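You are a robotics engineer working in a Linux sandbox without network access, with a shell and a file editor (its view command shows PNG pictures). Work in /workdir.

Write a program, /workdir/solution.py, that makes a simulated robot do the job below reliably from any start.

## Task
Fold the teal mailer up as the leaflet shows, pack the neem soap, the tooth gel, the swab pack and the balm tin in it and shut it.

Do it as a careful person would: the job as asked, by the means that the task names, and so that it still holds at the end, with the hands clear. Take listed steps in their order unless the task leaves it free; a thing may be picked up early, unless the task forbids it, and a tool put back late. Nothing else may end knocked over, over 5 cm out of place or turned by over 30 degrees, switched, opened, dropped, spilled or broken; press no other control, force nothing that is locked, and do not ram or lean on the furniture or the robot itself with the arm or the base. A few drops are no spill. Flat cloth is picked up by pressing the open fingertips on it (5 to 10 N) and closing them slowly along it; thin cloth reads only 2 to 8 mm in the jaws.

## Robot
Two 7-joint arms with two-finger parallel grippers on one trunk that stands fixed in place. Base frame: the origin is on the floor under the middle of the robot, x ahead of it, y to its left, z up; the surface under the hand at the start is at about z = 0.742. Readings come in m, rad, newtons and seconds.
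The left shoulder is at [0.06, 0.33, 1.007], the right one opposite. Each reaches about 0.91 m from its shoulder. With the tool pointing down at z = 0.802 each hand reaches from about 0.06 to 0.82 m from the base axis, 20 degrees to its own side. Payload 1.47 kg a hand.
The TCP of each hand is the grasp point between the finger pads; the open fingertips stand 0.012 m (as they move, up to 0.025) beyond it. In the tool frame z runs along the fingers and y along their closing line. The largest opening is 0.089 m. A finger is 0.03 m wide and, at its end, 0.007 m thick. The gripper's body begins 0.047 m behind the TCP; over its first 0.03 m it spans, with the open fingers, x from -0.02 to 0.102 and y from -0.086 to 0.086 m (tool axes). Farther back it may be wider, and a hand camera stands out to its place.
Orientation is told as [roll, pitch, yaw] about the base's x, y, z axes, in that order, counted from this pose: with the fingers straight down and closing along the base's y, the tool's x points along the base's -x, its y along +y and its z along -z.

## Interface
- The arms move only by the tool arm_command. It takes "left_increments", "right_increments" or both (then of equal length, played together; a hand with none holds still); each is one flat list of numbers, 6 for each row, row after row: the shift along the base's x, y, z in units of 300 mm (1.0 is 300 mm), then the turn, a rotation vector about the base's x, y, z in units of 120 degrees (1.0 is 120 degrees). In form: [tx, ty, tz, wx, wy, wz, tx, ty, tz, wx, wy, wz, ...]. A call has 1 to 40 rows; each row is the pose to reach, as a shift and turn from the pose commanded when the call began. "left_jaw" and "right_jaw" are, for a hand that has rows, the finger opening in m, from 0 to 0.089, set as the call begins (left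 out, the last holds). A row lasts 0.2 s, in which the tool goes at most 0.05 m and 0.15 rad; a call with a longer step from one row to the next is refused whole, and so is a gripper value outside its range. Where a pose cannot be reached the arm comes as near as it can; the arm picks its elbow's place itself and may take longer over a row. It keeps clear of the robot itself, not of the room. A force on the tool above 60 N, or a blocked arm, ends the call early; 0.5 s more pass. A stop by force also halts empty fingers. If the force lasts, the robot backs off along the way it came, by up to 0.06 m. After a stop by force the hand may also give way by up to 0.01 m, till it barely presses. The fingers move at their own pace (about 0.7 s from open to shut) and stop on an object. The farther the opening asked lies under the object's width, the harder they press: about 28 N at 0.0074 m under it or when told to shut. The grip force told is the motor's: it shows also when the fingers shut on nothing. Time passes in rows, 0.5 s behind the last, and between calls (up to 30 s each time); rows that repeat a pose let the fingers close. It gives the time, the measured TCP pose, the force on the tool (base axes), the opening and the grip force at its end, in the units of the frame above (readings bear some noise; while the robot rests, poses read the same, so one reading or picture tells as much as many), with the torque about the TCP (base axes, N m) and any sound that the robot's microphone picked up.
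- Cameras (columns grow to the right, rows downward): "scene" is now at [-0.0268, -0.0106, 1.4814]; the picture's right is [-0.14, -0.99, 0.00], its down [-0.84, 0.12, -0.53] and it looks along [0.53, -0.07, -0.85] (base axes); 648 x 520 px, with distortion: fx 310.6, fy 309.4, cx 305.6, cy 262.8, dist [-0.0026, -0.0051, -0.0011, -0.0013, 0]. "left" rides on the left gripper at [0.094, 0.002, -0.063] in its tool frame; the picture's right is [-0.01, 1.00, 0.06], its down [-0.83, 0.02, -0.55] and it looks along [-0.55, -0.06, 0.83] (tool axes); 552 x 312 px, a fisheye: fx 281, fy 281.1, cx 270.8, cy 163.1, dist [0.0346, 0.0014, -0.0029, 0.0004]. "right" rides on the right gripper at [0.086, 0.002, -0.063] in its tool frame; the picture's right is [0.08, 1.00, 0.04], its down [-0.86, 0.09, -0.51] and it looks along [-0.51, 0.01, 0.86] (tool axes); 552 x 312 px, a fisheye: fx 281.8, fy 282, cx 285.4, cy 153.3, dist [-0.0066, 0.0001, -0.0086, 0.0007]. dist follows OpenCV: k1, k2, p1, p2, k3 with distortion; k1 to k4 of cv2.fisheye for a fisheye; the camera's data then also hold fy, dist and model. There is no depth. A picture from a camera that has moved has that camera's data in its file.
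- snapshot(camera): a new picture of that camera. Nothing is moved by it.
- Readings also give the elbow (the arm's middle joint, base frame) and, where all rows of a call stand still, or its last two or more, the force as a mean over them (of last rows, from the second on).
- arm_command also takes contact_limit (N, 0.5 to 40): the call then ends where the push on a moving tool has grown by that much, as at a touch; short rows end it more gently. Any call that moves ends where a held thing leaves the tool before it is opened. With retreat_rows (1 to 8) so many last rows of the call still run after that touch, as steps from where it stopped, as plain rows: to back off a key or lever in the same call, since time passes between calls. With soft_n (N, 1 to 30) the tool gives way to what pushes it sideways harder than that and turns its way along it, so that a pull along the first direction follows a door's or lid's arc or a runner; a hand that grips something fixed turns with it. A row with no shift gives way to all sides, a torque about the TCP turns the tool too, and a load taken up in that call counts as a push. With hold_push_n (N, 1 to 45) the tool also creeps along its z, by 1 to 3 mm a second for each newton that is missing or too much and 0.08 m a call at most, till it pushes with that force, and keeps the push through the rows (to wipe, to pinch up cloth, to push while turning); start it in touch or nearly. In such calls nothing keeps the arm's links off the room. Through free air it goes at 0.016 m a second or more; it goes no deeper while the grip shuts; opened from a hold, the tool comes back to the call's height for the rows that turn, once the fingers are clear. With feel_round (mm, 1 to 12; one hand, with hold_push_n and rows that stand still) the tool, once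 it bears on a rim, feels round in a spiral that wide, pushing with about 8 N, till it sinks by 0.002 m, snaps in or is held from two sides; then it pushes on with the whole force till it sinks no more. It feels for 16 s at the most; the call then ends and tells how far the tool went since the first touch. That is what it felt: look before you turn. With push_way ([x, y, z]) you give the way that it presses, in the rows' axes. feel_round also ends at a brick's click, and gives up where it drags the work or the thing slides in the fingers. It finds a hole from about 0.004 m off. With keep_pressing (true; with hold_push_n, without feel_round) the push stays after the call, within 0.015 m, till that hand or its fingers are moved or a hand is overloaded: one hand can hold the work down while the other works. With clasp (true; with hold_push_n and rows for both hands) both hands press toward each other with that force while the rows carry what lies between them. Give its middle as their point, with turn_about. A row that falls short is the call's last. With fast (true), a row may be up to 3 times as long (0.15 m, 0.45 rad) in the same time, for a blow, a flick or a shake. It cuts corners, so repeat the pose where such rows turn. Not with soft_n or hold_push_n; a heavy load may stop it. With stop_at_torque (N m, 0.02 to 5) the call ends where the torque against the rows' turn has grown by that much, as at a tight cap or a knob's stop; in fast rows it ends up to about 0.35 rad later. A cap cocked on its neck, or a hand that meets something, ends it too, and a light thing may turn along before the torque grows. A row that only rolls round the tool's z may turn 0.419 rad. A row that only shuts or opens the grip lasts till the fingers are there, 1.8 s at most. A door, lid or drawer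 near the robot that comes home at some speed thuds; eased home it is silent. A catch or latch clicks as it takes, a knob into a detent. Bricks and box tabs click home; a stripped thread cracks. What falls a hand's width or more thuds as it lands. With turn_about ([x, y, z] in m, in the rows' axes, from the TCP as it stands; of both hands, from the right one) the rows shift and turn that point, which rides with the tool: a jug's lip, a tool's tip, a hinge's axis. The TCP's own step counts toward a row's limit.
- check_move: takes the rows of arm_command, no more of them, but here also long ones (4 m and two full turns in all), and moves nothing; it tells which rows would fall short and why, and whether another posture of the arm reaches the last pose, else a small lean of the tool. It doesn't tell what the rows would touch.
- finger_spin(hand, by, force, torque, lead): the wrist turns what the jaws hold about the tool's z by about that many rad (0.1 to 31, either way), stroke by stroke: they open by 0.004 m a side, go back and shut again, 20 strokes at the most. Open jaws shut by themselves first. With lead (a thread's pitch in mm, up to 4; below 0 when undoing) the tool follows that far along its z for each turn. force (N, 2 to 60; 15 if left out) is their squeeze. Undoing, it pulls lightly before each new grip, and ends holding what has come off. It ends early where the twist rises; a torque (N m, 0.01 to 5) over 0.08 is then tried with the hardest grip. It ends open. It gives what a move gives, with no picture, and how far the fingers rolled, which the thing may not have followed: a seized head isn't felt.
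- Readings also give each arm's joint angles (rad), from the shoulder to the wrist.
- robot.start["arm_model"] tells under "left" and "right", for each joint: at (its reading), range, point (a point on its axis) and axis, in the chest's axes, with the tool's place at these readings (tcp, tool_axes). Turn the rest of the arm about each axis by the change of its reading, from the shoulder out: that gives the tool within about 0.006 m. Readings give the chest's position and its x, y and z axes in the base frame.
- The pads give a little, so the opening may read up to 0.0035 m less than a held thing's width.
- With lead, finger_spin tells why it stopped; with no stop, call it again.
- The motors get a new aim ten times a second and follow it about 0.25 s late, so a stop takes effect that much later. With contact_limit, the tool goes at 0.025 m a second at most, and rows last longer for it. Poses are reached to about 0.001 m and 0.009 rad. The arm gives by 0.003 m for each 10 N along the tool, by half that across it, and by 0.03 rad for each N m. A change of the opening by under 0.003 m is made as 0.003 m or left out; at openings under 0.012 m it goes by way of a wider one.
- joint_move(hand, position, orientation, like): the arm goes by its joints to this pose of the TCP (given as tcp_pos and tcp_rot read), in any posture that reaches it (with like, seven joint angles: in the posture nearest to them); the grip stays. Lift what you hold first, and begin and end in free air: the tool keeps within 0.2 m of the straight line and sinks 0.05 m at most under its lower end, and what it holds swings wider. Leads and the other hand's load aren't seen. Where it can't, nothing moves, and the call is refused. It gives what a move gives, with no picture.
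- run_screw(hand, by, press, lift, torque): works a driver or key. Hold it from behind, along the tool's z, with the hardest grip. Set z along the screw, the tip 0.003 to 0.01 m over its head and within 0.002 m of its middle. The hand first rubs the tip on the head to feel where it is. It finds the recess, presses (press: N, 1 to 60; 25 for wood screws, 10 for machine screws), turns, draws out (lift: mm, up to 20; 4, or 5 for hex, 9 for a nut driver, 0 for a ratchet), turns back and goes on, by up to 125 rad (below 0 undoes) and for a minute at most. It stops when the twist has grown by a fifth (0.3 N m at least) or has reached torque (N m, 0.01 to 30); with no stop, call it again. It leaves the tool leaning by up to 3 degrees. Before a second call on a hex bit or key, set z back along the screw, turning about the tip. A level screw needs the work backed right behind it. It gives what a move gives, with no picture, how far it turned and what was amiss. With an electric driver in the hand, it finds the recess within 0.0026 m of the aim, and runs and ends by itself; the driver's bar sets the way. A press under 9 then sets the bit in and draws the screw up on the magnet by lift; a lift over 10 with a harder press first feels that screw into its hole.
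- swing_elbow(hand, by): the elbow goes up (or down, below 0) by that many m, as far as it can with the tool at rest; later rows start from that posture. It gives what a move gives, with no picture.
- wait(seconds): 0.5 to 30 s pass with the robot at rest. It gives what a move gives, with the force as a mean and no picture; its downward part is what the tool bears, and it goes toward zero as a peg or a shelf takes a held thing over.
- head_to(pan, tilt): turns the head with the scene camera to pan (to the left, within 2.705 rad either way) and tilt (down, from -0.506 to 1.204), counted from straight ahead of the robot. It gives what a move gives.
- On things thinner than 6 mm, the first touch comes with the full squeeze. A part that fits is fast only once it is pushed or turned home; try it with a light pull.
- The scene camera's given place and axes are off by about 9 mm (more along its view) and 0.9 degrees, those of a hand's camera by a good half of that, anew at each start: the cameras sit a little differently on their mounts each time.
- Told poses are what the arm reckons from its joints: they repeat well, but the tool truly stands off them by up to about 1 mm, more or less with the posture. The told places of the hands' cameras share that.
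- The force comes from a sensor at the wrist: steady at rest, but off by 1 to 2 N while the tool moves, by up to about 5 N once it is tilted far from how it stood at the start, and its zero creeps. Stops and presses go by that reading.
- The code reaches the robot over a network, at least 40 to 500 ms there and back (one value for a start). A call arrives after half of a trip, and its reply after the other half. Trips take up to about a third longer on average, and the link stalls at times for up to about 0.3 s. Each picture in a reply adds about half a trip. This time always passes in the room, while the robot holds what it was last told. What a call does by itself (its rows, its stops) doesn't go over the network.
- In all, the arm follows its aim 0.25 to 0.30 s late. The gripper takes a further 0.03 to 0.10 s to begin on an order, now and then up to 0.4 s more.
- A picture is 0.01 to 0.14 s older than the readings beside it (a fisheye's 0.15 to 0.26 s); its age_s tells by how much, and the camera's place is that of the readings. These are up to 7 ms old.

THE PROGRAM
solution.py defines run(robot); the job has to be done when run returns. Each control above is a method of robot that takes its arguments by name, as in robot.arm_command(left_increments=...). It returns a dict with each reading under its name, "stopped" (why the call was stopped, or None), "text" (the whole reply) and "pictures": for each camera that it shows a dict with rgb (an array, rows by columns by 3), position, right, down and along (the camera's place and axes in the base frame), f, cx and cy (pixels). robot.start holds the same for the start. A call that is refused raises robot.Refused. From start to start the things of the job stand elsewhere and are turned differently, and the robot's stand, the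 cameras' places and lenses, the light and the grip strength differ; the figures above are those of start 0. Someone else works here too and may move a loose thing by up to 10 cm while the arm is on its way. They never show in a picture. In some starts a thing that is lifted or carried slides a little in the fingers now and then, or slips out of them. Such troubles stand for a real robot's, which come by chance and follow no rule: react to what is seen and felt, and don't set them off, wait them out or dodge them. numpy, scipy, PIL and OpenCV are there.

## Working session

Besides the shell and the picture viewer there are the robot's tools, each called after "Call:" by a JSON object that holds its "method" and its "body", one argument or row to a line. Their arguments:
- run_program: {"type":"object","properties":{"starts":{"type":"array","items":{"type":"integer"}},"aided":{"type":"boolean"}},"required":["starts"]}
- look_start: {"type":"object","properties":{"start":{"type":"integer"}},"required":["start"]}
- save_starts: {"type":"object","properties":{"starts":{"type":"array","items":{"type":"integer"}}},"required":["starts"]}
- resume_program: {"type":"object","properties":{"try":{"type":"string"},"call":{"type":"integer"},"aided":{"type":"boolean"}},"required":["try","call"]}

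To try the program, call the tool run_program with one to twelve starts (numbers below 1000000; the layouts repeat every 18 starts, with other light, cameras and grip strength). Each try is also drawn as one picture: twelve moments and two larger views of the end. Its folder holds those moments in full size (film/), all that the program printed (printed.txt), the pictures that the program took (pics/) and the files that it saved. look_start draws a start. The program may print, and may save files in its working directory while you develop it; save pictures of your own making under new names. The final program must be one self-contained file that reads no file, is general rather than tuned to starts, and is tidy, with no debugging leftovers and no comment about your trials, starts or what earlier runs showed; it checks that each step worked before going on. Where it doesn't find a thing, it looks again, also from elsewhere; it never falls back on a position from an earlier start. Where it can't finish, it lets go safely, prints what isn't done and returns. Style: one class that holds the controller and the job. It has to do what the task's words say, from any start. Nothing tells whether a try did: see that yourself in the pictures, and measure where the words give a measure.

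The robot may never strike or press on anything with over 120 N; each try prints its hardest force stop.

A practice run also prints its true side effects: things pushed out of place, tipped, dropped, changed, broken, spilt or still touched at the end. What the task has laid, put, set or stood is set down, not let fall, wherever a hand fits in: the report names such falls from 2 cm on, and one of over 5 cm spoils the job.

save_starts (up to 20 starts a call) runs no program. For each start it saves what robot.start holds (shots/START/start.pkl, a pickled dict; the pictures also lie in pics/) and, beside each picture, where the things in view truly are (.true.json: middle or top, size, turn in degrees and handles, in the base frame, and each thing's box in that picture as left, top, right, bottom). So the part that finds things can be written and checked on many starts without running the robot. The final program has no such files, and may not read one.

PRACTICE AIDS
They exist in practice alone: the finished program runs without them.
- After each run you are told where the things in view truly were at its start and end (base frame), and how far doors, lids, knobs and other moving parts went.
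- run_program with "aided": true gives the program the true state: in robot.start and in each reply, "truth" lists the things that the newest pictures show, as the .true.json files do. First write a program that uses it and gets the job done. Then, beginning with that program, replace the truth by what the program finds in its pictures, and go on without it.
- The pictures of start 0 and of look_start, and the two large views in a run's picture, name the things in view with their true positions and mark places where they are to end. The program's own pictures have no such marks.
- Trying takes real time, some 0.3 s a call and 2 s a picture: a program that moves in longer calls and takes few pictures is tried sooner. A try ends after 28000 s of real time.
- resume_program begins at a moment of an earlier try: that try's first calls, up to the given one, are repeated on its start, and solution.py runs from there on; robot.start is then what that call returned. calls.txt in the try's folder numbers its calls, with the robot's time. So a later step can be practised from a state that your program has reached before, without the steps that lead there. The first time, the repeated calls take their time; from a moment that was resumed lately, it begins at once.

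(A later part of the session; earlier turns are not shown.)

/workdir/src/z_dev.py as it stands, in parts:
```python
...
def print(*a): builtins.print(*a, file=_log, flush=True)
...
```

```bash
cd /workdir && cat src/g_fold.py src/h_pack.py
```

```text
    # ------------------------------------------------------------------ folding the tray

    def pressing(self, u, v, z, **how):
        """at() for a hand that holds the card down: it draws back as it presses, so as not to shove."""
        return self.at(u, v + 0.4 * min(z - BOARD, 0), z, **how)

    @staticmethod
    def wall_states(wall):
        """What a wall may look like; bending it far over also bends its ears back."""
        upright, ears = (85, -10) if wall == "front" else (92, -28)
        return [{wall: angle, **{(wall + " ear", s): ears * (angle == upright) for s in HANDS}}
                for angle in (0, 15, 32, 50, 70, upright)]

    def fold_front(self):
        """The left hand holds the floor down; a right finger lifts the overhanging wall and bends it over."""
        def hold(z):
            return self.pressing(0, 25, z, yaw=180, lean=(-30, 12), spot=(FINGER_HALF, -FINGER_TIP, 0))

        def under(angle):
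            c, n = cos_sin(angle)
            if angle > 80:
                return self.at(25, -END - 40 * c - 1.5 * n, 1.5 + 40 * n - 1.5 * c, yaw=180, lean=(8, 0),
                               spot=(FINGER_HALF, FINGER_TIP, 0))
            return self.at(25, -END - 48.5 * c, 1.5 + 48.5 * n, yaw=180, lean=(8, -np.interp(angle, (20, 60), (20, 0))),
                           spot=(FINGER_HALF, 0, -np.interp(angle, (0, 50), (28, 10))))

        self.slide_to_brink()
        self.swing(LEFT, hold(100))
        self.go(LEFT, hold(20), jaw=0, step=25)
        self.go(LEFT, hold(-14), step=5, hold=2)
        self.confirm_place()
        self.swing(RIGHT, self.at(50, -125, 90, yaw=180, lean=(8, 0)))
        self.go(RIGHT, self.shifted(under(0), v=-17, z=40), jaw=0, step=25)
        self.reach(RIGHT, self.shifted(under(0), v=-15))
        self.go(RIGHT, *map(under, range(0, 156, 5)), step=10, hold=DWELL)
        self.go(RIGHT, *map(under, range(135, 64, -10)))
        self.move({LEFT: [hold(100)], RIGHT: [self.shifted(self.aim[RIGHT], u=20, v=-10, z=80)]})
        self.stand_back()
        self.locate(*self.wall_states("front"))
        if self.angles["front"] < 72:
            raise RuntimeError("the front wall does not stand")

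    def take_front(self, s, lean=35):
        """Grip the front wall, leaning out of the other hand's way, and set the mailer on the bench."""
        def grip(z, out=0):
            return self.box @ about((0, -END, BOARD / 2), tilt * U) @ tool(30 * s, -END - out, z, yaw=-90 * s, lean=(lean * s, 0))

        # A loose wall is held just short of upright; a locked one high and narrowly, clear of the goods and wings.
        tilt, height, jaw = (2, 26, 40) if self.angles["front"] != 90 else (0, 36, 22)
        self.swing(s, self.beside(s, grip(70)))
        self.go(s, jaw=jaw)
        self.locate()
        slant = WALL * cos_sin(self.angles["front"] + 8)[0] * (self.angles["front"] < 82)
        self.go(s, grip(70, slant))
        self.reach(s, grip(44, slant), grip(height))
        self.go(s, jaw=0, hold=3)
        if not 1 < self.opening(s) < 2 * BOARD:
            raise RuntimeError("the front wall is not in the jaws")
        self.confirm_place()
        goal, self.box = self.bench() @ np.linalg.inv(self.box) @ self.aim[s], self.bench()
        self.go(s, pose(4 * Z) @ self.aim[s], pose(4 * Z) @ goal, pose(-2 * Z) @ goal, step=20)

    def leave_front(self, s):
        self.go(s, pose(2 * Z) @ self.aim[s], jaw=22 if self.angles["front"] == 90 else 30, hold=3)
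        self.withdraw(s, pose(55 * Z) @ self.aim[s])

    def lever(self, angle):
        """The right fingers, nearly level, behind the lid when the back wall is at this angle."""
        c, n = cos_sin(angle + min(0.8 * angle, 10))
        clear = 1.5 + max(7 * n + 15 * abs(c), 13 * n + 8 * abs(c)) + 8 * max(c, 0)
        v, z = (END, 1.5) + WALL * cos_sin(angle) + (122 * c + clear * n, 122 * n - clear * c)
        return self.at(62, v, z, yaw=-90, lean=(70, 0))

    def lift_lid(self):
        """Tip the blank by its front wall to get the right fingers under the lid, and break the back crease."""
        def hold(z):
            return self.pressing(0, 2, z, yaw=90, lean=(-15, 0), spot=-FINGER_HALF * U)

        self.take_front(LEFT, lean=5)
        held = np.linalg.inv(self.box) @ pose(2 * Z) @ self.aim[LEFT]
        self.go(LEFT, self.box @ about(-150 * U, -20 * V) @ held, step=20)
        self.swing(RIGHT, self.at(200, 200, 130, yaw=-90, lean=(55, 0)))
        self.go(RIGHT, *(self.at(u, 227, 32, yaw=-90, lean=(70, 0)) for u in (150, 62)), jaw=0, step=25, hold=1)
        self.go(LEFT, self.box @ about(-END * V, 11 * U) @ held, step=20, hold=1)
        self.go(LEFT, jaw=40, hold=3)
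        self.go(LEFT, pose(55 * Z) @ self.aim[LEFT])
        self.go(LEFT, hold(75), hold(25), jaw=0)
        self.go(LEFT, hold(-8), step=4, hold=2)
        self.go(RIGHT, *map(self.lever, range(20, 76, 5)), hold=2)
        self.go(RIGHT, *map(self.lever, range(65, 20, -10)), self.shifted(self.lever(25), u=120))
        self.withdraw(LEFT, hold(80))
        self.inspect(*self.wall_states("back"))
        if self.angles["back"] < 24:
            raise RuntimeError("the lid was not lifted")

    def fold_back(self):
        """Lever the back wall over by the lid, then press it down near its crease until it stays upright."""
        def hold(z):
            return self.pressing(-186, 0, z, yaw=90, lean=(-35, 0), opening=70, spot=-FINGER_HALF * U)

        def press(angle, along):
            c, n = cos_sin(angle)
            return self.at(0, END + along * c + 1.5 * n, 1.5 + along * n - 1.5 * c, yaw=-90,
                           lean=(np.interp(along, (70, 110, 140), (10, 30, 60)), 0), spot=(-FINGER_HALF, -FINGER_TIP, 0))

        if np.linalg.norm(between(self.box, self.bench())[0]) > 20:
            self.take_front(LEFT)
            self.leave_front(LEFT)
        self.come_in(LEFT, hold(20), jaw=70)
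        self.go(LEFT, hold(-7), step=4, hold=2)
        self.confirm_place()
        start = int(self.angles["back"]) - 10
        inward = [press(134, along) for along in (140, 110, 70, 40)]
        self.swing(RIGHT, self.shifted(self.lever(start), u=120, z=30))
        self.go(RIGHT, self.shifted(self.lever(start), u=100), jaw=0)
        self.go(RIGHT, *map(self.lever, range(start, 131, 4)), *inward, step=20)
        for angle in range(160, 190, 2):
            self.go(RIGHT, press(angle, 40), step=5, hold=1)
            if self.measured(RIGHT)[2, 3] - self.sag[RIGHT] < press(self.overbend, 40)[2, 3]:
                break
        self.go(RIGHT, hold=DWELL)
        self.go(RIGHT, *inward[::-1], *map(self.lever, range(120, 60, -10)))
        self.withdraw(RIGHT, self.shifted(self.lever(60), u=130))
        self.withdraw(LEFT, hold(40))
        self.inspect(*self.wall_states("back"))
        if self.angles["back"] < 86:
            self.overbend += 3 * (self.angles["back"] > 78)
            raise RuntimeError("the back wall does not stand")

    def fold_ears(self, s):
        """One hand holds the front wall; the other pushes the two ears on its side round."""
        def push(end, angle, gap=0):
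            c, n = cos_sin(angle)
            along, clear = np.interp(angle, (90, 135), (32, 40)), 5.4 * abs(n) + 15 * abs(c) + 1.5 + gap
            return self.at(s * (SIDE_MIDDLE + along * c + clear * n), end * (54 - along * n + clear * c), 13,
                           yaw=-12 * s, lean=(48 * s, 0))

        self.take_front(-s)
        self.swing(s, self.beside(s, push(1, 0)))
        for end in (-1, 1):
            behind = self.shifted(push(end, -35, 18), v=25 * (end > 0))  # a back ear starts bent far back
            self.go(s, self.shifted(behind, u=70 * s), behind, jaw=0)
            self.go(s, *(push(end, angle) for angle in range(-30, 151, 15)), push(end, 157 + 2 * end), hold=DWELL)
            self.go(s, *(push(end, angle) for angle in range(120, 59, -20)), self.shifted(push(end, 60), u=50 * s))
        self.withdraw(s)
        self.leave_front(-s)
        ears = ("front ear", s), ("back ear", s)
        self.inspect(*({ears[0]: front, ears[1]: back} for front in (89, -15) for back in (89, -15, -38)))
        if min(self.angles[ear] for ear in ears) < 65:
            raise RuntimeError(f"the {HANDS[s]} ears do not stand in")

    def right_back(self, s):
        """Nudge the back wall, which the ears' folding has pushed out, to just short of upright."""
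        def behind_wing(u, gap):
            return self.at(u * s, END + 17 + gap, 105, yaw=-12 * s, lean=(48 * s, 0))

        self.come_in(s, behind_wing(190, 25), behind_wing(100, 25), jaw=0)
        self.go(s, behind_wing(100, 0), step=6, hold=3)
        self.withdraw(s, behind_wing(100, 25), behind_wing(190, 25))

    def raise_side(self, s):
        """The other hand, which holds the mailer, tips it so that a finger gets under this side and lifts it."""
        def under(angle, gap=0):
            c, n = cos_sin(angle)
            return self.at(s * (SIDE + gap + 103.5 * c), -3, 1.5 + 103.5 * n, yaw=-90 * s,
                           lean=(s * np.interp(angle, (30, 80), (35, 5)), 0),
                           spot=(FINGER_HALF, 0, -np.interp(angle, (15, 40), (8, 15))))

        held = self.aim[-s]
        self.swing(s, self.beside(s, under(20)))
        self.go(-s, self.box @ about(-100 * s * U, -9 * s * V) @ np.linalg.inv(self.box) @ pose(2 * Z) @ held)
        self.go(s, under(16, 20), under(16, -3), jaw=0, step=20, hold=2)
        self.go(-s, pose(-2 * Z) @ held, step=4, hold=2)
        self.go(s, *map(under, range(20, 106, 5)), hold=2)
        self.go(s, *map(under, range(90, 39, -10)), under(40, 30))

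    def astride(self, s, u, z, opening=36):
        """Jaws across a side wall, with the inner finger's pad at u."""
        return self.at(s * (u + opening / 2), -8, z, lean=(0, -6), opening=opening)

    def roll_side(self, s):
        """Roll the inner wall over the ears with one finger, then pinch it against the outer wall."""
        def arc(bend, outer=90):
            along = np.interp(bend, (0, 90), (42, 31.5))
            u, z = (SIDE, 1.5) + WALL * cos_sin(outer + 2) + along * cos_sin(outer + bend) + 1.5 * cos_sin(outer + bend - 90)
            return self.astride(s, u + FINGER_TIP, z)

        bent = int(np.clip(self.angles["top", s] + self.angles["inner", s] - 20, 0, 80))
        self.come_in(s, self.astride(s, 205, 62), jaw=36)
        self.go(s, *(arc(bent, outer) for outer in (42, 66, 90)), step=15, hold=2)
        self.go(s, *map(arc, [*range(bent + 10, 90, 10), 90]), hold=2)
        self.go(s, self.astride(s, 72, 46), self.astride(s, 73, 20), step=5, hold=2)
        # Backing off straightens a finger that friction has curled; the pinch needs it at the wall's foot.
        self.go(s, self.astride(s, 68, 24), step=5, hold=1)
        self.go(s, self.astride(s, 64, 10, 44), jaw=44, step=5, hold=1)
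        for width in (34, 26, 18):
            self.go(s, self.astride(s, 101 - width, 9, width), jaw=width, hold=2)
        self.go(s, self.astride(s, INSIDE_U + 1, 10, 10), jaw=0, hold=4)
        self.go(s, self.astride(s, INSIDE_U, 4, 10), hold=8)
        if self.opening(s) > 13:
            raise RuntimeError(f"the {HANDS[s]} wall did not roll over")

    def fold_side(self, s):
        """Raise and roll a side wall, and press it down until its tabs click into the floor."""
        creases = [(name, s) for name in ("outer", "top", "inner")]
        states = [dict(zip(creases, state)) for state in ((90, 90, 90), (50, 58, 45), (46, 10, 0), (0, 0, 0))]
        if self.angles["outer", s]:
            self.inspect(*states)
        was_up, clicks = self.angles["outer", s] == 90, self.clicks
        self.take_front(-s)
        if self.angles["outer", s] < 35:
            self.raise_side(s)
            self.angles.update(states[2])
        if self.angles["outer", s] < 90:
            if self.angles["outer", -s] < 90:
                self.right_back(s)
            self.roll_side(s)
            self.go(s, self.astride(s, INSIDE_U, 12, 10), jaw=24, hold=3)
            self.go(s, self.astride(s, INSIDE_U, 64, 10))
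        else:
            self.come_in(s, self.astride(s, INSIDE_U, 80, 10))
        self.go(s, self.astride(s, INSIDE_U, 60, 10), jaw=0, hold=2)
        self.go(s, self.astride(s, INSIDE_U, 39, 10), step=3, hold=4)
        self.withdraw(s, self.astride(s, INSIDE_U, 80, 10))
        self.leave_front(-s)
        self.inspect(*states)
        if self.angles["outer", s] < 90 or not (self.clicks > clicks or was_up):
            raise RuntimeError(f"the {HANDS[s]} wall did not lock")
        self.angles.update(dict.fromkeys(["front", "back", ("front ear", s), ("back ear", s)], 90))

    # ------------------------------------------------------------------ packing

    def berth(self, name):
        """Where a good's middle is set down, and the last bit of its way there, which ends at the walls."""
        length, width, _ = self.sizes[name]
        side = INSIDE_U - FINGER_SHANK - length / 2
        return np.array({SWABS: [(side + 2, INSIDE_V + 3 - width / 2, BOARD), (8, 11, 0)],
                         SOAP: [(-side - 1, INSIDE_V - 7 - self.sizes[SWABS][1], BOARD), (-8, 0, 0)],
                         TIN: [(side - 3, 2 - self.sizes[SWABS][1] / 2, BOARD), (4, 0, 0)],
                         GEL: [(length / 2 - 80, FINGER_SHANK - INSIDE_V + width / 2, BOARD), (0, -5, 0)]}[name])

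    def check_hold(self, s, name, held):
        """Make sure that the good has neither dropped nor slid in the fingers."""
        expected = self.measured(s) @ held
        seen, _, share = self.fit_good(self.snap(HANDS[s]), name, expected, (3, 3, 3, 5, 5, 2, 0))
        shift, turn = between(expected, seen)
        print("  hold", shift, turn, share)
        if self.grip_force(s) < 0.5 or share < 0.3 or np.linalg.norm(shift) > 10 or np.linalg.norm(turn) > 20:
            raise RuntimeError(f"the {name} has slipped")

    def ways_to_take(self, s, name, goods, yaw):
        """The poses, all alike by symmetry, in which a good can be gripped for packing; the handiest first."""
        ways = [goods[name] @ pose(turn=turn * Z) for turn in range(0, 360, 30 if name == TIN else 180)
                if self.room_for_fingers(name, goods, turn + yaw) > 3]
        return sorted((way for way in ways if self.reachable(s, way, yaw, GRIPS[name][0])),
                      key=lambda way: abs((heading(way) + yaw + 115 * s + 180) % 360 - 180))

    def stow(self, s, name, goods):
        """Carry a good from the table to its berth; the hand ends above the mailer."""
        yaw = -90 * s * (name == GEL)
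        ways = self.ways_to_take(s, name, goods, yaw)
        if not ways:
            self.park(name, goods)
            raise RuntimeError(f"the {name} lay awkwardly")
        held = self.pick(s, name, ways[0], (yaw, *GRIPS[name]))
        place, last_bit = self.berth(name)

        def bearing(position, turn=0):
            return self.box @ pose(position, turn * Z) @ np.linalg.inv(held)

        way_back = [self.aim[s]]
        try:
            self.go(s, bearing((230 * s, -20, 30), -45 * s * (name != GEL)), step=25, hold=2)
            self.locate()
            self.check_hold(s, name, held)
            way_back[:0] = bearing(place - last_bit + 62 * Z), pose(35 * Z) @ self.aim[s]
            self.go(s, *way_back[1::-1], step=20)
            self.reach(s, bearing(place - last_bit + 25 * Z))
            self.go(s, bearing(place + 25 * Z), step=4, hold=1)
            self.go(s, bearing(place), step=2.5, touch=3)
        except RuntimeError:
            self.go(s, *way_back, step=20)
            raise
        self.release(s, 5)
        self.go(s, pose(75 * Z) @ self.aim[s], step=12)

    def spread(self, s, place, start, end):
        """Push a good along by opening the jaws between it and a wall, which keeps the mailer from sliding."""
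        self.go(s, place(85, start), jaw=start, hold=1)
        self.reach(s, place(12, start))
        for opening in end - np.array([8, 0, 10]):
            self.go(s, place(11, opening), jaw=opening, hold=2)
        self.go(s, place(85, end - 10), step=20)

    def push_swabs_aside(self, s):
        """Leave just the room for the lid's wing between the swabs and their wall."""
        # The finger that let the swabs go has shown where that wall is.
        wall = apply(np.linalg.inv(self.box), self.fingertips(s))[0] + self.opening(s) / 2 + FINGER_SHANK
        self.box = self.shifted(self.box, u=wall - INSIDE_U - 3, v=3)
        gap = INSIDE_U + 81 - self.sizes[SWABS][0]
        self.spread(s, lambda z, opening: self.at(gap / 2 - INSIDE_U, 25, z, lean=(0, -17), opening=opening), gap - 55, gap - 30)

    def push_soap_back(self, s):
        """The soap was set down short of the back wall, so that the fingers kept clear of the swabs."""
        u, v, _ = self.berth(SOAP)[0] - self.sizes[SOAP] * V / 2
        self.spread(s, lambda z, opening: self.at(u, (v - INSIDE_V + 0.7 * opening) / 2, z, yaw=-90 * s, opening=opening),
                    0, 2 * INSIDE_V - self.sizes[SOAP][1] - 30)

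    def contents(self, s):
        """Look into the mailer from above and name the goods that lie in it."""
        self.go(s, self.at(10 * s, -20, 190), jaw=0)
        self.go(s, self.at(10 * s, -10, 190, yaw=-90 * s, lean=(15 * s, 0)), hold=3)
        shot, inside = self.snap(HANDS[s]), []
        self.box = self.fit_mailer([shot], self.box, self.angles)[0]
        for name, good in self.spot_goods(shot, SIZES, BOARD).items():
            good, size, _ = self.fit_good(shot, name, good, (6, 6, 0, 0, 0, 10, 0))
            local = np.linalg.inv(self.box) @ good
            reach = abs(local[:2, 3]) + (size[:2] if name == TIN else abs(local[:2, :3]) @ size) / 2
            print("  content", name, reach)
            if np.all(reach < (INSIDE_U + 6, INSIDE_V + 6)):
                inside.append(name)
        self.withdraw(s)
        return inside

    def pack(self, name):
        goods = self.find_goods(list(GRIPS)[list(GRIPS).index(name):])
        good = goods[name]
        self.locate()
        s = LEFT if good[1, 3] > self.box[1, 3] else RIGHT
        if np.any(abs((np.linalg.inv(self.box) @ good)[:2, 3]) > (INSIDE_U, INSIDE_V)):
            self.stow(s, name, goods)
            if name == SWABS:
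                self.push_swabs_aside(s)
            if name == SOAP:
                self.push_soap_back(s)
        if name not in self.contents(s) and name not in self.contents(-s):
            raise RuntimeError(f"the {name} is not in the mailer")
```

```bash
cd /workdir && cat src/c_vision.py src/z_dev.py src/z_exp.py; cat ls_ lx; ls runs | tail -15
```

```text
    # ------------------------------------------------------------------ vision

    def snap(self, name):
        shot = dict(self.robot.snapshot(camera=name)["pictures"][name], name=name)
        shot["rgb"] = cv2.GaussianBlur(shot["rgb"].astype(np.float32) / 255, (0, 0), 0.7)
        shot["pose"] = pose(1000 * np.array(shot["position"]))
        shot["pose"][:3, :3] = np.transpose([shot["right"], shot["down"], shot["along"]])
        return shot

    def camera(self, shot, mounts=None):
        error = (mounts or self.mounts)[shot["name"]]
        return shot["pose"] @ pose(error[:3], error[3:])

    @staticmethod
    def project(shot, camera, points):
        x, y, z = np.moveaxis(apply(np.linalg.inv(camera), points), -1, 0)
        k = shot["dist"]
        if shot["model"] == "fisheye":
            radius = np.hypot(x, y) + 1e-9
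            angle = np.minimum(np.arctan2(radius, z), 1.4)
            scale = angle * np.polyval([*k[::-1], 1], angle ** 2) / radius
            a, b = x * scale, y * scale
        else:
            x, y = np.clip([x, y] / np.maximum(z, 1), -1.5, 1.5)
            square = x * x + y * y
            scale = np.polyval([k[4], k[1], k[0], 1], square)
            a = x * scale + 2 * k[2] * x * y + k[3] * (square + 2 * x * x)
            b = y * scale + 2 * k[3] * x * y + k[2] * (square + 2 * y * y)
        return np.stack([shot["cx"] + shot["f"] * a, shot["cy"] + shot["fy"] * b], -1)

    @staticmethod
    def sample(image, pixels):
        pixels = pixels.astype(np.float32)
        return cv2.remap(image, pixels[..., 0], pixels[..., 1], cv2.INTER_LINEAR)

    @staticmethod
    def coloured(image, colour):
        low, high, least = colour
        hue, saturation, value = np.moveaxis(cv2.cvtColor(image, cv2.COLOR_RGB2HSV), -1, 0)
        return (((hue - low) % 360 < high - low) & (saturation > least) & (value > 0.06)).astype(np.uint8)

    def from_above(self, shot, height):
        """The picture as a map of the plane at a height over the table, on GRID."""
        return self.sample(shot["rgb"], self.project(shot, self.camera(shot), GRID + (self.table + height) * Z))

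    def fit(self, trace, start, spread, reaches=(8, 5, 3, 2, 2)):
        """Adjust parameters until a model's outline lies on the edges in the pictures.

        trace(x) yields, for each picture, an image that is about 1 on the thing and 0 beside it,
        a function from parameters to the pixels of the outline, and the outward normals there.
        Returns the parameters and the share of the outline that was found.
        """
        start, spread = np.array(start, float), np.array(spread, float)
        x, share = start.copy(), 0.0
        for reach in reaches:
            slopes, gaps, count = [np.zeros((0, len(x)))], [[]], 0
            offsets = np.arange(-reach - 1.5, reach + 1.6, 0.5)
            for image, outline, normals in trace(x):
                pixels = outline(x)
                in_view = np.all((pixels > reach + 2) & (pixels < np.array(image.shape[::-1]) - reach - 3), axis=1)
                if not in_view.any():
                    continue
                profile = self.sample(image, pixels[:, None] + offsets[:, None] * normals[:, None])
                fall = profile[:, :-4] - profile[:, 4:]
                peaks = fall[:, 1:-1] * (fall[:, 1:-1] >= np.maximum(np.maximum(fall[:, :-2], fall[:, 2:]), 0.12))
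                best = np.argmax(peaks * (1 - 0.4 * abs(offsets[3:-3]) / reach), axis=1)
                before, peak, after = (fall[np.arange(len(best)), best + k] for k in range(3))
                found = in_view & peaks.any(axis=1)
                gaps.append((offsets[best + 3] + 0.25 * (after - before) / (2 * peak - before - after + 1e-9))[found])
                slopes.append(np.transpose([100 * np.sum((outline(x + nudge / 100) - pixels) * normals, axis=1)
                                            for nudge in np.diag(spread)])[found])
                count += in_view.sum()
            slopes, gaps = np.concatenate(slopes), np.concatenate(gaps)
            change = np.zeros(len(x))
            for _ in range(6):
                weighted = slopes.T / (1 + ((gaps - slopes @ change) * 4 / reach) ** 2) * (2 / reach) ** 2
                change = np.linalg.solve(weighted @ slopes + np.eye(len(x)), weighted @ gaps - (x - start) / spread)
            x += change * spread
            share = np.sum(abs(gaps - slopes @ change) < 1.5) / max(count, 1)
        return x, share

    @staticmethod
    def panel_poses(box, angles):
        """For each panel, the motion from its outline when flat to its middle plane now."""
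        poses = {None: box @ pose(BOARD / 2 * Z)}
        for name, (parent, outward, outline) in PANELS.items():
            axis = np.array([outward[1], -outward[0], 0])
            poses[name] = poses[parent] @ about((*outline[0], 0), angles[name] * axis)
        return poses

    @staticmethod
    def depth(poses, eye, rays):
        """How far each ray from the eye goes until it meets a panel."""
        nearest = np.full(len(rays), np.inf)
        for name, (_, _, outline) in PANELS.items():
            origin, local = apply(np.linalg.inv(poses[name]), eye), rays @ poses[name][:3, :3]
            way = (np.sign(origin[2]) * BOARD / 2 - origin[2]) / (local[:, 2] + 1e-12)
            corners = np.array(outline, float)
            to_hit = (origin + way[:, None] * local)[:, None, :2] - corners
            edges = np.roll(corners, -1, axis=0) - corners
            sides = edges[:, 0] * to_hit[..., 1] - edges[:, 1] * to_hit[..., 0]
            hit = (way > 0) & (np.all(sides > 0, axis=1) | np.all(sides < 0, axis=1))
            nearest[hit] = np.minimum(nearest, way)[hit]
        return nearest

    def trace_mailer(self, shot, model, x):
        """The visible outline of the mailer, for fit(); model(x) gives its panels and the camera errors."""
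        poses, mounts = model(x)
        camera = self.camera(shot, mounts)
        eye, index, marks, along, outward = camera[:3, 3], [], [], [], []
        for number, (name, (_, _, outline)) in enumerate(PANELS.items()):
            face = np.sign(apply(np.linalg.inv(poses[name]), eye)[2]) * BOARD / 2
            corners = np.array([(u, v, face) for u, v in outline])
            for a, b in zip(corners, np.roll(corners, -1, axis=0)):
                count = round(np.linalg.norm(b - a) / 6)
                index += [number] * count
                marks += [(*(a + (b - a) * (k + 0.5) / count), 1) for k in range(count)]
                along += [poses[name][:3, :3] @ unit(b - a)] * count
                outward += [poses[name][:3, :3] @ (a - corners.mean(axis=0))] * count
        index, marks, along = np.array(index), np.array(marks), np.array(along)

        def placed(panels):
            return np.einsum("nij,nj->ni", np.array([panels[name][:3] for name in PANELS])[index], marks)

        points = placed(poses)
        far = np.linalg.norm(points - eye, axis=1)
        beside = unit(np.cross(points - eye, along))
        beside *= np.sign(np.sum(beside * outward, axis=1, keepdims=True))
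        shown = ((self.depth(poses, eye, unit(points - eye)) > far - 2)
                 & (self.depth(poses, eye, unit(points + 6 * beside - eye)) > far + 15))
        pixels = self.project(shot, camera, points)
        normals = unit(self.project(shot, camera, points + along) - pixels)[:, ::-1] * (1, -1)
        normals *= np.sign(np.sum(normals * (self.project(shot, camera, points + beside) - pixels), axis=1, keepdims=True))

        def outline_at(values):
            panels, errors = model(values)
            return self.project(shot, self.camera(shot, errors), placed(panels)[shown])

        teal = shot["rgb"] @ np.float32([-1, 0.5, 0.5]) / (cv2.blur(shot["rgb"].sum(axis=2), (61, 61)) + 0.1)
        return teal / 0.2, outline_at, normals[shown]

    def footprint(self, box, eye=None):
        """The mailer as a mask on GRID, seen from straight above or cast on the table from an eye."""
        mask, poses = np.zeros(GRID.shape[:2], np.uint8), self.panel_poses(box, self.angles)
        for name, (_, _, outline) in PANELS.items():
            points = apply(poses[name], [(u, v, 0) for u, v in outline])
            if eye is not None:
                points = eye + (points - eye) * (eye[2] - self.table) / (eye[2] - points[:, 2:])
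            cv2.fillConvexPoly(mask, np.round((points - GRID[0, 0])[:, 1::-1] / CELL).astype(np.int32), 1)
        return mask

    def search_mailer(self, shot):
        """The mailer's rough pose, from its teal shape anywhere on the table."""
        teal = self.coloured(self.from_above(shot, 0), TEAL).astype(np.float32)
        matches = []
        for yaw in range(0, 360, 4) if self.angles["front"] < 40 else range(-150, -29, 4):
            box = pose((500, 0, self.table), yaw * Z)
            mask = self.footprint(box, self.camera(shot)[:3, 3])
            halo = cv2.dilate(mask, np.ones((9, 9)))
            column, row, width, height = cv2.boundingRect(halo)
            template = (2.0 * mask - halo)[row:row + height, column:column + width].astype(np.float32)
            _, score, _, place = cv2.minMaxLoc(cv2.matchTemplate(teal, template, cv2.TM_CCORR))
            shift = CELL * np.array([place[1] - row, place[0] - column, 0])
            matches.append((score - 0.4 * mask.sum(), pose(shift) @ box))
        return max(matches, key=lambda match: match[0])[1]

    def fit_mailer(self, shots, box, angles):
        """Refine the mailer's pose and the angles of its half-folded creases; also returns the share found."""
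        creases = [name for name, angle in angles.items() if angle % 90]

        def unpack(x):
            return box @ pose((x[0], x[1], 0), x[2] * Z), {**angles, **dict(zip(creases, x[3:]))}

        def model(x):
            return self.panel_poses(*unpack(x)), self.mounts

        best, share = self.fit(lambda x: [self.trace_mailer(shot, model, x) for shot in shots],
                               [0, 0, 0, *(angles[name] for name in creases)],
                               [8, 8, 4] + [6] * len(creases), (10, 6, 4, 3, 2))
        return (*unpack(best), share)

    def misfit(self, shots, box, angles, share):
        """How badly a fit explains the pictures, by its outline and by the area where its silhouette and the teal differ."""
        poses, area = self.panel_poses(box, angles), 0
        for shot in shots:
            silhouette = np.zeros(shot["rgb"].shape[:2], np.uint8)
            for name, (_, _, outline) in PANELS.items():
                corners = np.array([(u, v, 0) for u, v in outline])
                border = np.linspace(corners, np.roll(corners, -1, axis=0), 6, axis=1).reshape(-1, 3)
                pixels = self.project(shot, self.camera(shot), apply(poses[name], border))
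                cv2.fillPoly(silhouette, [np.round(pixels).astype(np.int32)], 1)
            pixel = np.linalg.norm((shot["pose"] - self.box)[:3, 3]) / shot["f"]
            area += np.sum(silhouette != self.coloured(shot["rgb"], TEAL)) * pixel ** 2
        return area / len(shots) / 20000 - share

    def calibrate(self, shots):
        """Find how the cameras sit on their mounts, with the flat blank as the target."""
        def unpack(x):
            return self.box @ pose((x[0], x[1], 0), x[2] * Z), dict(zip(self.mounts, x[3:].reshape(3, 6)))

        def model(x):
            box, mounts = unpack(x)
            return self.panel_poses(box, self.angles), mounts

        best, share = self.fit(lambda x: [self.trace_mailer(shot, model, x) for shot in shots], np.zeros(21),
                               [20, 20, 5] + [8, 8, 8, 1, 1, 1] * 3, (24, 18, 12, 8, 5, 3, 2, 2))
        if share < 0.6:
            raise RuntimeError("the cameras do not agree on the blank")
        self.box, self.mounts = unpack(best)
        return share


# ---- dev
import pickle, builtins, traceback, os, sys
np.set_printoptions(precision=1, suppress=True, linewidth=200)
_log = open('log.txt', 'w')
def print(*a): builtins.print(*a, file=_log, flush=True)
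SH = {'front wall': 'FW', 'back wall': 'BW', 'lid': 'LID', 'tuck flap': 'TUCK', 'front ear': 'fe', 'back ear': 'be', 'outer wall': 'ow', 'wall top': 'wt', 'inner wall': 'iw', 'lid wing': 'wg'}
KEEP = ('sag', 'mounts', 'table', 'edge', 'box', 'angles', 'sizes', 'carrying', 'aim', 'packed', 'layout', 'overbend', 'pinch', 'clicks')
class Dev(Exp, MailerJob):
    n = 0; truth = None; verbose = True
    def __init__(self, robot):
        super().__init__(robot); self.truth = robot.start.get('truth')
    def call(self, control, **kw):
        self.n += 1
        try: return super().call(control, **kw)
        finally:
            L = self.reading; self.truth = L.get('truth')
            fr = [f for f in traceback.extract_stack()[:-1] if f.name not in ('move', 'go', 'swing', 'call', 'stand_back', 'reach', 'withdraw', 'come_in')][-1]
            o = f'{self.n} {fr.name}:{fr.lineno} {control[:5]}'
            for s in (LEFT, RIGHT):
                h = HANDS[s]; q = L[h + '_joint angles']
                if self.box is not None and (h + '_increments' in kw or kw.get('hand') == h or np.linalg.norm(np.array(L[h + '_wrist_force']) - self.__dict__.setdefault('f0', {}).get(s, 0)) > 3):
                    F = self.box[:3, :3].T @ np.array(L.get(h + '_mean force', L[h + '_wrist_force'])); self.__dict__.setdefault('f0', {})[s] = np.array(L[h + '_wrist_force'])
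                    o += f' {h[0].upper()}{np.round(apply(np.linalg.inv(self.box), self.fingertips(s)), 1).tolist()}F{np.round(F).astype(int).tolist()}w{self.opening(s):.0f}g{L[h + "_grip_force"]:.0f}'.replace(', ', ',')
                if (h + '_increments' in kw or kw.get('hand') == h) and (q[3] > 2.82 or q[3] < 0.4 or max(abs(q[i]) for i in (0, 2, 4, 6)) > 2.95): o += f' NEAR{h[0]}' + '|'.join(f'{a:.1f}' for a in q)
            ex = [l for l in L['text'].splitlines() if not l.startswith(('clock', 'left_', 'right_', 'chest', 'head', 'left joints', 'right joints', 'stops so far'))]
            print(o, self.ang(), *[e[:60] for e in ex])
    def fresh(self, n, x):
        o = self.__dict__.setdefault('oldp', {})
        if n in o and abs(np.array(x) - o[n]).max() < 0.0015: return False
        o[n] = x; return True
    def true_box(self):
        T = {t['name']: t for t in self.truth or []}; m = T.get('teal mailer')
        return m and pose((*(np.array(m['centre'][:2]) * 1000), self.table), m['yaw'] * Z)
    def ang(self):
        o = []; m = ''
        if self.box is None: return ''
        for t in self.truth or []:
            n = t['name']
            if 'centre' in t and 'now' not in t:
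                p = apply(np.linalg.inv(self.box), np.array(t['centre']) * 1000); y = t['yaw'] + 90 - heading(self.box)
                if n == 'teal mailer': m = f"M{np.round(p).astype(int).tolist()}y{(y + 180) % 360 - 180:.0f}t{t['tilt']} ".replace(', ', ',') * self.fresh(n, [*p / 1000, y / 1000, t['tilt'] / 1000]) + m
                else:
                    if self.true_box() is not None: self.tb = self.true_box()
                    tb = self.__dict__.get('tb', self.box); p = apply(np.linalg.inv(tb), np.array(t['centre']) * 1000); y = t['yaw'] + 90 - heading(tb)
                if n != 'teal mailer' and abs(p[0]) < 150 and abs(p[1]) < 120 and self.angles['back'] and self.fresh(n, [*p / 2000, y / 2000, t['tilt'] / 3000]): m += f"{n[:4]}{np.round(p).astype(int).tolist()}y{(y + 90) % 180 - 90:.0f}t{t['tilt']} ".replace(', ', ',')
            if 'now' in t:
                n = n[12:]; k = ''
                if n.startswith(('left', 'right')): k = n[0].upper(); n = n.split(' ', 1)[1]
                k += SH[n]; old = self.__dict__.setdefault('old', {})
                if abs(t['now'] - old.get(k, 0)) > 1.5: o.append(f"{k}={t['now']:.0f}"); old[k] = t['now']
        return m + ' '.join(sorted(o))
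    def snap(self, name):
        self.n += 1; real = self.robot; outer = self
        class Tap:
            def snapshot(_, camera):
                r = real.snapshot(camera=camera); outer.truth = r.get('truth')
                pickle.dump(dict(pic=r['pictures'][camera], name=camera, truth=outer.truth, state=outer.state()), open(f's{outer.n:03d}_{camera}.pkl', 'wb'))
                return r
        self.robot = Tap()
        try: return super().snap(name)
        finally: self.robot = real
    def state(self): return {k: getattr(self, k) for k in KEEP + ('n',) if hasattr(self, k)}
    def mark(self, tag):
        pickle.dump(self.state(), open(f'state{self.n}.pkl', 'wb')); print(f'## {tag} call {self.n} t={self.reading["clock"]:.0f}')
    def attempt(self, step, *a):
        try: return super().attempt(step, *a)
        finally: self.mark(step.__name__ + ''.join(f' {x}' for x in a))
    def let_go(self):
        print('LETGO', sys.exc_info()[1], [f'{f.name}:{f.lineno}' for f in traceback.extract_tb(sys.exc_info()[2])][1:])
        super().let_go()
    first = 0; last = None
    def plan(self): return super().plan()[self.first:self.last]
    def part(self, first=0, last=None):
        self.first, self.last = first, last; self.run()
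    def restore(self, blob):
        self.__dict__.update(pickle.loads(blob))
        if isinstance(self.pinch, dict): self.pinch = 21.0
    def fit_mailer(self, shots, box, creases):
        r = super().fit_mailer(shots, box, creases); self.__dict__.setdefault('shares', []).append(round(r[2], 2)); return r
    def fit_good(self, shot, name, good, spread):
        r = super().fit_good(shot, name, good, spread)
        for t in self.truth or []:
            if t['name'] == name: print(f'  good {self.n} {name} err', apply(r[0], r[1] * Z / 2) - np.array(t['centre']) * 1000, f"{(heading(r[0]) - t['yaw']) % 180 - 90:.1f} t{t['tilt']}", 'size err', r[1] - np.array(t['size']) * 1000, f'share {r[2]:.2f}')
        return r
    def locate(self, *a, **k):
        self.shares = []
        try: return super().locate(*a, **k)
        finally:
            tb = self.true_box()
            print(f'  locate {self.n}', self.box[:2, 3], f'{heading(self.box):.1f}', '/'.join(f'{x*100:.0f}' for x in self.shares), '' if tb is None else f'err {(self.box - tb)[:2, 3]} {heading(self.box) - heading(tb):.1f}', [round(self.angles[c]) for c in ('back', *(a[0] if a else ()))], self.ang())
    def calibrate(self, shots):
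        sh = super().calibrate(shots); tb = self.true_box()
        z = [t['foot_top_z'][0] for t in self.truth or [] if 'foot_top_z' in t]
        print('  calib', sh, f'table {self.table:.1f}', z[:1], f'sag {self.sag[1]:.1f}', '' if tb is None else f'err {(self.box - tb)[:2, 3]} {heading(self.box) - heading(tb):.1f}')
def run(robot):
    j = Dev(robot)
    if STATE: j.restore(STATE)
    try: script(j)
    except RuntimeError as e: print('FAILED', e, traceback.format_exc().splitlines()[-9:-1:2])
    except Exception: print(traceback.format_exc())
    j.mark('end')
class Exp:
    def crush(self, s, seq, hold=2):
        for w in seq:
            self.go(s, jaw=w, hold=hold)
            print(f'>> cmd {w} open {self.opening(s):.2f} force {self.reading[HANDS[s] + "_grip_force"]:.2f} t {self.reading["clock"]:.1f}', 'crack' in self.reading['text'])
    def resync(self, n):
        self.n = n; self.aim = {s: pose(-self.sag[s] * Z) @ self.measured(s) for s in HANDS}
#!/bin/bash
# ls_ N : summary of the newest N runs
for d in $(ls -d runs/* | sort | tail -${1:-1}); do echo "== $d $(tail -1 $d/log.txt)"; grep -E "LETGO|FAILED|Error|Stopped|while letting|The mailer|crack|thud" $d/log.txt | sed -E "s/, '(go|move|call|reach|swing):[0-9]+'//g; s/'//g" | cut -c1-150 | uniq -c; done
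#!/bin/bash
# lx run from to [width]: log lines between two call numbers (G=1 keeps goods)
awk -v a=$2 -v b=$3 '/^[0-9]+ /{n=$1} n>=a&&n<=b' runs/$1/log.txt | sed -E 's/ M\[-?[0-2],-?[0-2],[0123]\]y-?[01]t0//; s/:[0-9]+ / /; s/ arm_c//; s/\.[0-9]([],])/\1/g; s/F\[-?[01],-?[01],-?[01]\]//g; s/g0//g; s, [0-9]+(/[0-9]+){2\,},,; s/stopped in row [0-9]+ \([a-z]+ hand\): the/STOP/' | if [ -z "$G" ]; then sed -E 's/ (toot|balm|neem|swab)\[[^ ]*//g'; else cat; fi | cut -c1-${4:-170}
063_start3
064_start3
065_start3
066_start0
066_start1
066_start10
066_start11
066_start12
066_start13
066_start14
066_start15
066_start16
066_start17
066_start3
066_start4
```

```bash
cd /workdir && grep -E "LETGO.*(slipped|left the tool)" runs/*/log.txt | sed -E "s/, '(go|move|call|reach|swing):[0-9]+'//g; s/'//g" | cut -c1-220; grep -c . runs/*/log.txt | wc -l; grep -l "pack tooth gel" runs/*/log.txt | wc -l; cat tmp/t7.py | head -30
```

```text
runs/061_start2/log.txt:LETGO stopped in row 4 (right hand): the held thing left the tool; the commanded pose is now the measured one [fold_front:892, slide_to_brink:844, make_room:792, park:779]
runs/061_start2/log.txt:LETGO stopped in row 6 (left hand): the held thing left the tool; the commanded pose is now the measured one [fold_front:892, slide_to_brink:844, make_room:792, park:779]
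runs/061_start6/log.txt:LETGO stopped in row 9 (left hand): the held thing left the tool; the commanded pose is now the measured one [pack:1188, stow:1131]
runs/066_start13/log.txt:LETGO stopped in row 7 (right hand): the held thing left the tool; the commanded pose is now the measured one [pack:1214, stow:1160]
runs/066_start14/log.txt:LETGO stopped in row 4 (left hand): the held thing left the tool; the commanded pose is now the measured one [pack:1214, stow:1156]
85
19
from off import *
import job
pairs = [{s: (s * 153, 71) for s in HANDS}]
pairs += [{s: (side * u, v), -s: (-side * 153, -71)} for u, v in ((153, 71), (92, 221)) for side in (1, -1) for s in HANDS]
j,T=load(11)
for edge in (250,300,350,380,404,415):
  j.edge=np.poly1d([0,edge])
  for d in (180,150,120,100):
    hub=max(edge+d,440); row=''
    for yaw in range(-180,-10,12):
        route=[pose((hub,0,j.table),(y-90)*Z)@pose(-HUB) for y in np.arange(yaw,0,2.0)]
        n=max(j.stroke_length(route,p) for p in pairs)
        row+=f'{2*n:4d}' if n<len(route) else '   *'
    print(edge,hub,row)
j,T=load(11); print(j.find_edge(j.snap('scene')))
print([ (k,round(load(k)[1]['teal mailer']['yaw']+90+180)%360-180, np.round(load(k)[0].find_edge(load(k)[0].snap('scene')).c,2).tolist()) for k in range(18)])
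for r in (690,710,730,750):
  for z in (0,40,90):
    g=pose((60+r*.95,-330+r*.31,j.table),-90*Z)@tool(0,0,z,yaw=-135); q,m=j.posture(RIGHT,g); print(r,z,round(q[3],2),round(m,1),end=' | ')
  print()
```

```bash
cd /workdir && for r in 061_start6 066_start13 066_start14; do n=$(grep -B1 -E "LETGO.*left the tool" runs/$r/log.txt | head -1 | cut -d' ' -f1); echo == $r $n; G=1 ./lx $r $((n-7)) $((n+14)) 190; done
```

```text
== 061_start6 417
410 squeeze L[-327,-47,9]w31 
411 squeeze L[-327,-47,9]w28 
412 squeeze L[-327,-47,9]w26g3 
413 squeeze L[-327,-47,9]w29 
414 squeeze L[-327,-47,9]w26g8 
415 pick L[-327,-46,39]w26g8 
416 stow L[-229,-20,38]w24  STOP held thing left the tool; 
417 stow L[-327,-46,39]w24 
LETGO STOP held thing left the tool; the commanded pose is now the measured one ['pack:1188', 'stow:1131', 'go:210', 'move:205']
418 let_go L[-326,-46,0]w24  STOP force on the tool changed
419 release L[-326,-46,1]w38 
420 let_go L[-326,-46,131]w38 
421 let_go joint R[404,-132,236]w0g12 
422 let_go joint L[-395,-131,235]w38 
STOP held thing left the tool; the commanded pose is now the measured one; trying again
  locate 424 [472.    5] 0.2 91/91 err [0.  0] 0.2 [90] 
425 look_at joint L[-241,-24,82]w38 
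426 look_at L[-242,-24,94]w88 
  good 427 tooth gel err [ 0.   4.3 -0] 0.2 t0 size err [ 7.1  2.2 -1. ] share 0.80
428 pick L[-245,-23,35]w42 
429 pick L[-245,-22,9]w42 
430 squeeze L[-245,-22,9]w34 
431 squeeze L[-245,-22,9]w31 
== 066_start13 350
343 squeeze R[311,-28,12]w65g1 
344 squeeze R[311,-28,12]w65g18 
345 pick R[311,-28,42]w65g17 
346 stow R[221,-28,42]w65g17 
  locate 347 [472.1   0] 1.1 88 err [ 2.1 -0] 0.1 [90] 
  good 348 neem soap err [3.1 0.7 1] 0.4 t0 size err [1.4 0.4 0. ] share 0.92
  hold [1.4 1.9 0] [ 1.5  1.8 -0] 0.9196428571428571
349 stow R[126,-18,76]w61  STOP held thing left the tool;
350 stow R[311,-27,42]w61 
LETGO STOP held thing left the tool; the commanded pose is now the measured one ['pack:1214', 'stow:1160', 'go:212', 'move:207']
351 let_go R[312,-27,3]w61  STOP force on the tool change
352 release R[311,-27,7]w75 
353 let_go R[291,-15,134]w75 
354 let_go joint R[398,-140,242]w75 
355 let_go joint L[-402,-124,236]w0g20 
STOP held thing left the tool; the commanded pose is now the measured one; trying again
  locate 357 [472.2   0] 1.1 87 err [ 2.2 -0] 0.1 [90] 
358 look_at joint R[162,-32,91]w75 
359 look_at R[160,-33,95]w88 
  good 360 neem soap err [2.6 1.2 1. ] -0.4 t0 size err [ 0.2 -0.4  0. ] share 0.97
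361 pick R[164,-23,41]w78 
362 pick R[164,-24,15]w78 
363 squeeze R[164,-23,12]w68 
364 squeeze R[164,-23,12]w65 
== 066_start14 459
452 squeeze L[-375,87,8]w27 
453 squeeze L[-375,87,8]w30 
454 squeeze L[-375,87,8]w27g1 
455 squeeze L[-375,87,8]w30 
456 squeeze L[-375,87,8]w27g6 
457 pick L[-374,87,39]w27g5 
458 stow L[-322,47,39]w24  STOP held thing left the tool; 
459 stow L[-375,87,38]w24 
LETGO STOP held thing left the tool; the commanded pose is now the measured one ['pack:1214', 'stow:1156', 'go:212', 'move:207']
460 let_go L[-375,87,21]w24  STOP force on the tool changed 
461 release L[-375,87,22]w38 
462 let_go L[-375,87,152]w38 
463 let_go joint L[-401,-101,235]w38 
STOP held thing left the tool; the commanded pose is now the measured one; trying again
  locate 465 [441.7  -1] 0.0 92/91 err [0.7 0] 0.0 [90] 
466 look_at joint L[-364,79,83]w39 
467 look_at L[-364,79,95]w88 
  good 468 tooth gel err [ 1.7  1.6 -0] -0.4 t0 size err [ 5.5  1.3 -1. ] share 0.86
469 pick L[-367,81,35]w42 
470 pick L[-367,81,10]w42 
471 squeeze L[-367,81,9]w31 
472 squeeze L[-367,81,9]w34 
473 squeeze L[-367,81,9]w31 
```

```bash
cd /workdir && grep -h "  content" runs/066*/log.txt | python3 -c "
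import sys,re,numpy as np,collections
d=collections.defaultdict(list)
for l in sys.stdin:
    m=re.match(r'\s+content (.*) \[(.*)\]',l); d[m[1]].append([float(x) for x in m[2].split()])
for k,v in d.items():
    v=np.array(v); print(k,len(v),np.percentile(v[:,0],[0,10,50,90,100]),np.percentile(v[:,1],[0,10,50,90,100]))
"; grep -h "  hold" runs/066*/log.txt | python3 -c "
import sys,re,numpy as np
v=np.array([[float(x) for x in re.findall(r'-?\d+\.?\d*',l)] for l in sys.stdin])
print(len(v),np.percentile(np.linalg.norm(v[:,:3],axis=1),[50,90,100]),np.percentile(np.linalg.norm(v[:,3:6],axis=1),[50,90,100]),np.percentile(v[:,6],[0,10,50]))"; grep "^##" runs/066_start14/log.txt; G=1 ./lx 066_start0 300 372 200 | grep -v squeeze
```

```text
swab pack 40 [75.2  79.52 82.75 84.22 85.  ] [46.6  48.71 50.6  52.31 52.8 ]
neem soap 30 [73.   73.47 77.6  79.85 80.9 ] [48.7  49.69 51.   53.92 56.6 ]
balm tin 20 [71.   71.54 73.3  76.48 79.1 ] [28.3  37.15 39.05 41.67 43.5 ]
tooth gel 10 [76.5  78.21 80.4  83.64 84.  ] [34.9  36.16 39.35 40.34 40.7 ]
41 [2.48596058 4.13158565 8.09444254] [ 3.30756708  6.20403095 10.35132842] [0.49074074 0.57024793 0.8       ]
## survey call 33 t=51
## fold_front call 151 t=256
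## lift_lid call 176 t=300
## fold_back call 201 t=348
## fold_ears 1 call 225 t=412
## fold_ears -1 call 249 t=474
## fold_side -1 call 292 t=560
## fold_side 1 call 332 t=630
## pack swab pack call 377 t=703
## pack neem soap call 408 t=760
## pack balm tin call 433 t=799
## pack tooth gel call 499 t=895
## fold_flap call 531 t=954
## fold_wing 1 call 560 t=1004
## fold_wing -1 call 589 t=1052
## shut_lid call 645 t=1171
## stand_back call 647 t=1181
## part() call 647 t=1181
## end call 647 t=1181
300 roll_side R[90,-8,20]F[-1,-1,2]w36g1 Rbe=90 Riw=52 Rwt=98
301 roll_side R[85,-7,24]F[0,0,2]w36g1 Riw=43
302 roll_side R[85,-8,10]w44g1 Riw=50
303 roll_side R[84,-8,9]w34g1 Riw=54
304 roll_side L[-30,-53,35]F[-1,0,7]w3g25 R[86,-8,9]F[-3,0,0]w26g1 Riw=60 Row=89
305 roll_side R[89,-7,9]F[-4,-1,1]w21g7 Riw=81 Rwt=84
306 roll_side R[95,-7,10]F[-1,-1,2]w10g18 Riw=109 Rwt=71
307 roll_side L[-28,-53,35]F[1,1,5]w3g25 R[95,-6,9]F[3,-5,13]w10g18 Riw=106 Rwt=75
308 fold_side R[95,-7,12]w24 Riw=102 Rwt=77
309 fold_side R[94,-8,64]w24 
310 fold_side R[94,-8,60]w0g23 
311 fold_side R[92,-5,52]F[3,-6,23]w0g22 Riw=87 Rwt=94 heard: click, click
312 fold_side R[230,-0,119]w0g23 
313 leave_front L[-29,-54,33]w22 
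314 leave_front L[-230,-0,119]w22 
315 inspect joint R[230,0,120]F[0,-2,2]w0g23 
316 inspect joint L[-229,-0,120]w22 
317 inspect L[-241,-0,124]w89 R[241,0,124]F[0,-2,2]w88 
  locate 320 [470.   -0] -0.6 err [ 1.  -0] -0.6 [90, 90, 90, 90] 
## fold_side 1 call 320 t=672
321 find_goods joint R[400,-126,247]w88 
322 find_goods joint L[-399,-133,247]w89 
  locate 324 [469.9  -0] 0.1 85 err [ 0.9 -0] 0.1 [90] 
325 look_at joint R[397,129,94]w88 
326 look_at R[397,129,95]w88 
  good 327 swab pack err [ 0.4 -1.7  1. ] 0.1 t0 size err [-1.5 -0.1  1. ] share 0.93
328 pick R[401,110,37]w85 
329 pick R[401,110,12]w85 
343 pick R[402,109,38]w72g1 
344 stow R[225,-25,38]w72g2 
  locate 345 [470.   -0] 0.1 84 err [ 1.  -0] 0.1 [90] 
  good 346 swab pack err [1.  1.2 1] 0.0 t0 size err [-0.9  0.2  1. ] share 0.92
  hold [0.3 1.4 0] [1.9 2.9 0] 0.9193548387096774
347 stow R[34,18,73]w72g2 swab[35,27,73]y0t0 
348 stow R[34,18,35]w72g1 swab[35,26,35]y0t0 
349 stow R[42,29,36]w72g2 swab[40,34,36]y0t1 
350 stow R[42,29,12]w72g2 swab[39,34,12]y0t1  STOP force on the tool change
351 release R[42,29,13]w76 M[4,2,1]y-0t0 
352 stow R[42,29,88]w76 
353 spread R[-40,25,84]w44 M[4,-1,1]y-0t0 
354 spread R[-39,24,12]w44 
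355 spread R[-40,25,11]w60 
356 spread R[-40,24,12]F[1,-1,3]w69 swab[43,34,11]y1t0 
357 spread R[-39,24,11]w59 
358 spread R[-39,24,84]w59 
359 contents R[10,-20,190]w0g23 
360 contents R[10,-10,190]w0g23 
  good 361 swab pack err [ 1.3 -2.2  1. ] -0.0 t0 size err [-0.9  0.2  1. ] share 0.98
  content swab pack [83.  50]
362 contents R[229,0,121]w0g23 
## pack swab pack call 362 t=751
363 find_goods joint R[397,-137,235]w0g23 
  locate 365 [473.4  -3] 0.5 89 err [ 1.4 -0] 0.5 [90] 
366 look_at joint R[393,-0,83]w0g23 
367 look_at R[392,2,95]w89 
  good 368 neem soap err [-1.2 -1.3  0. ] 0.8 t0 size err [ 1.5  0.5 -1. ] share 0.92
369 pick R[392,-11,40]w80 
370 pick R[392,-12,15]w80 
```

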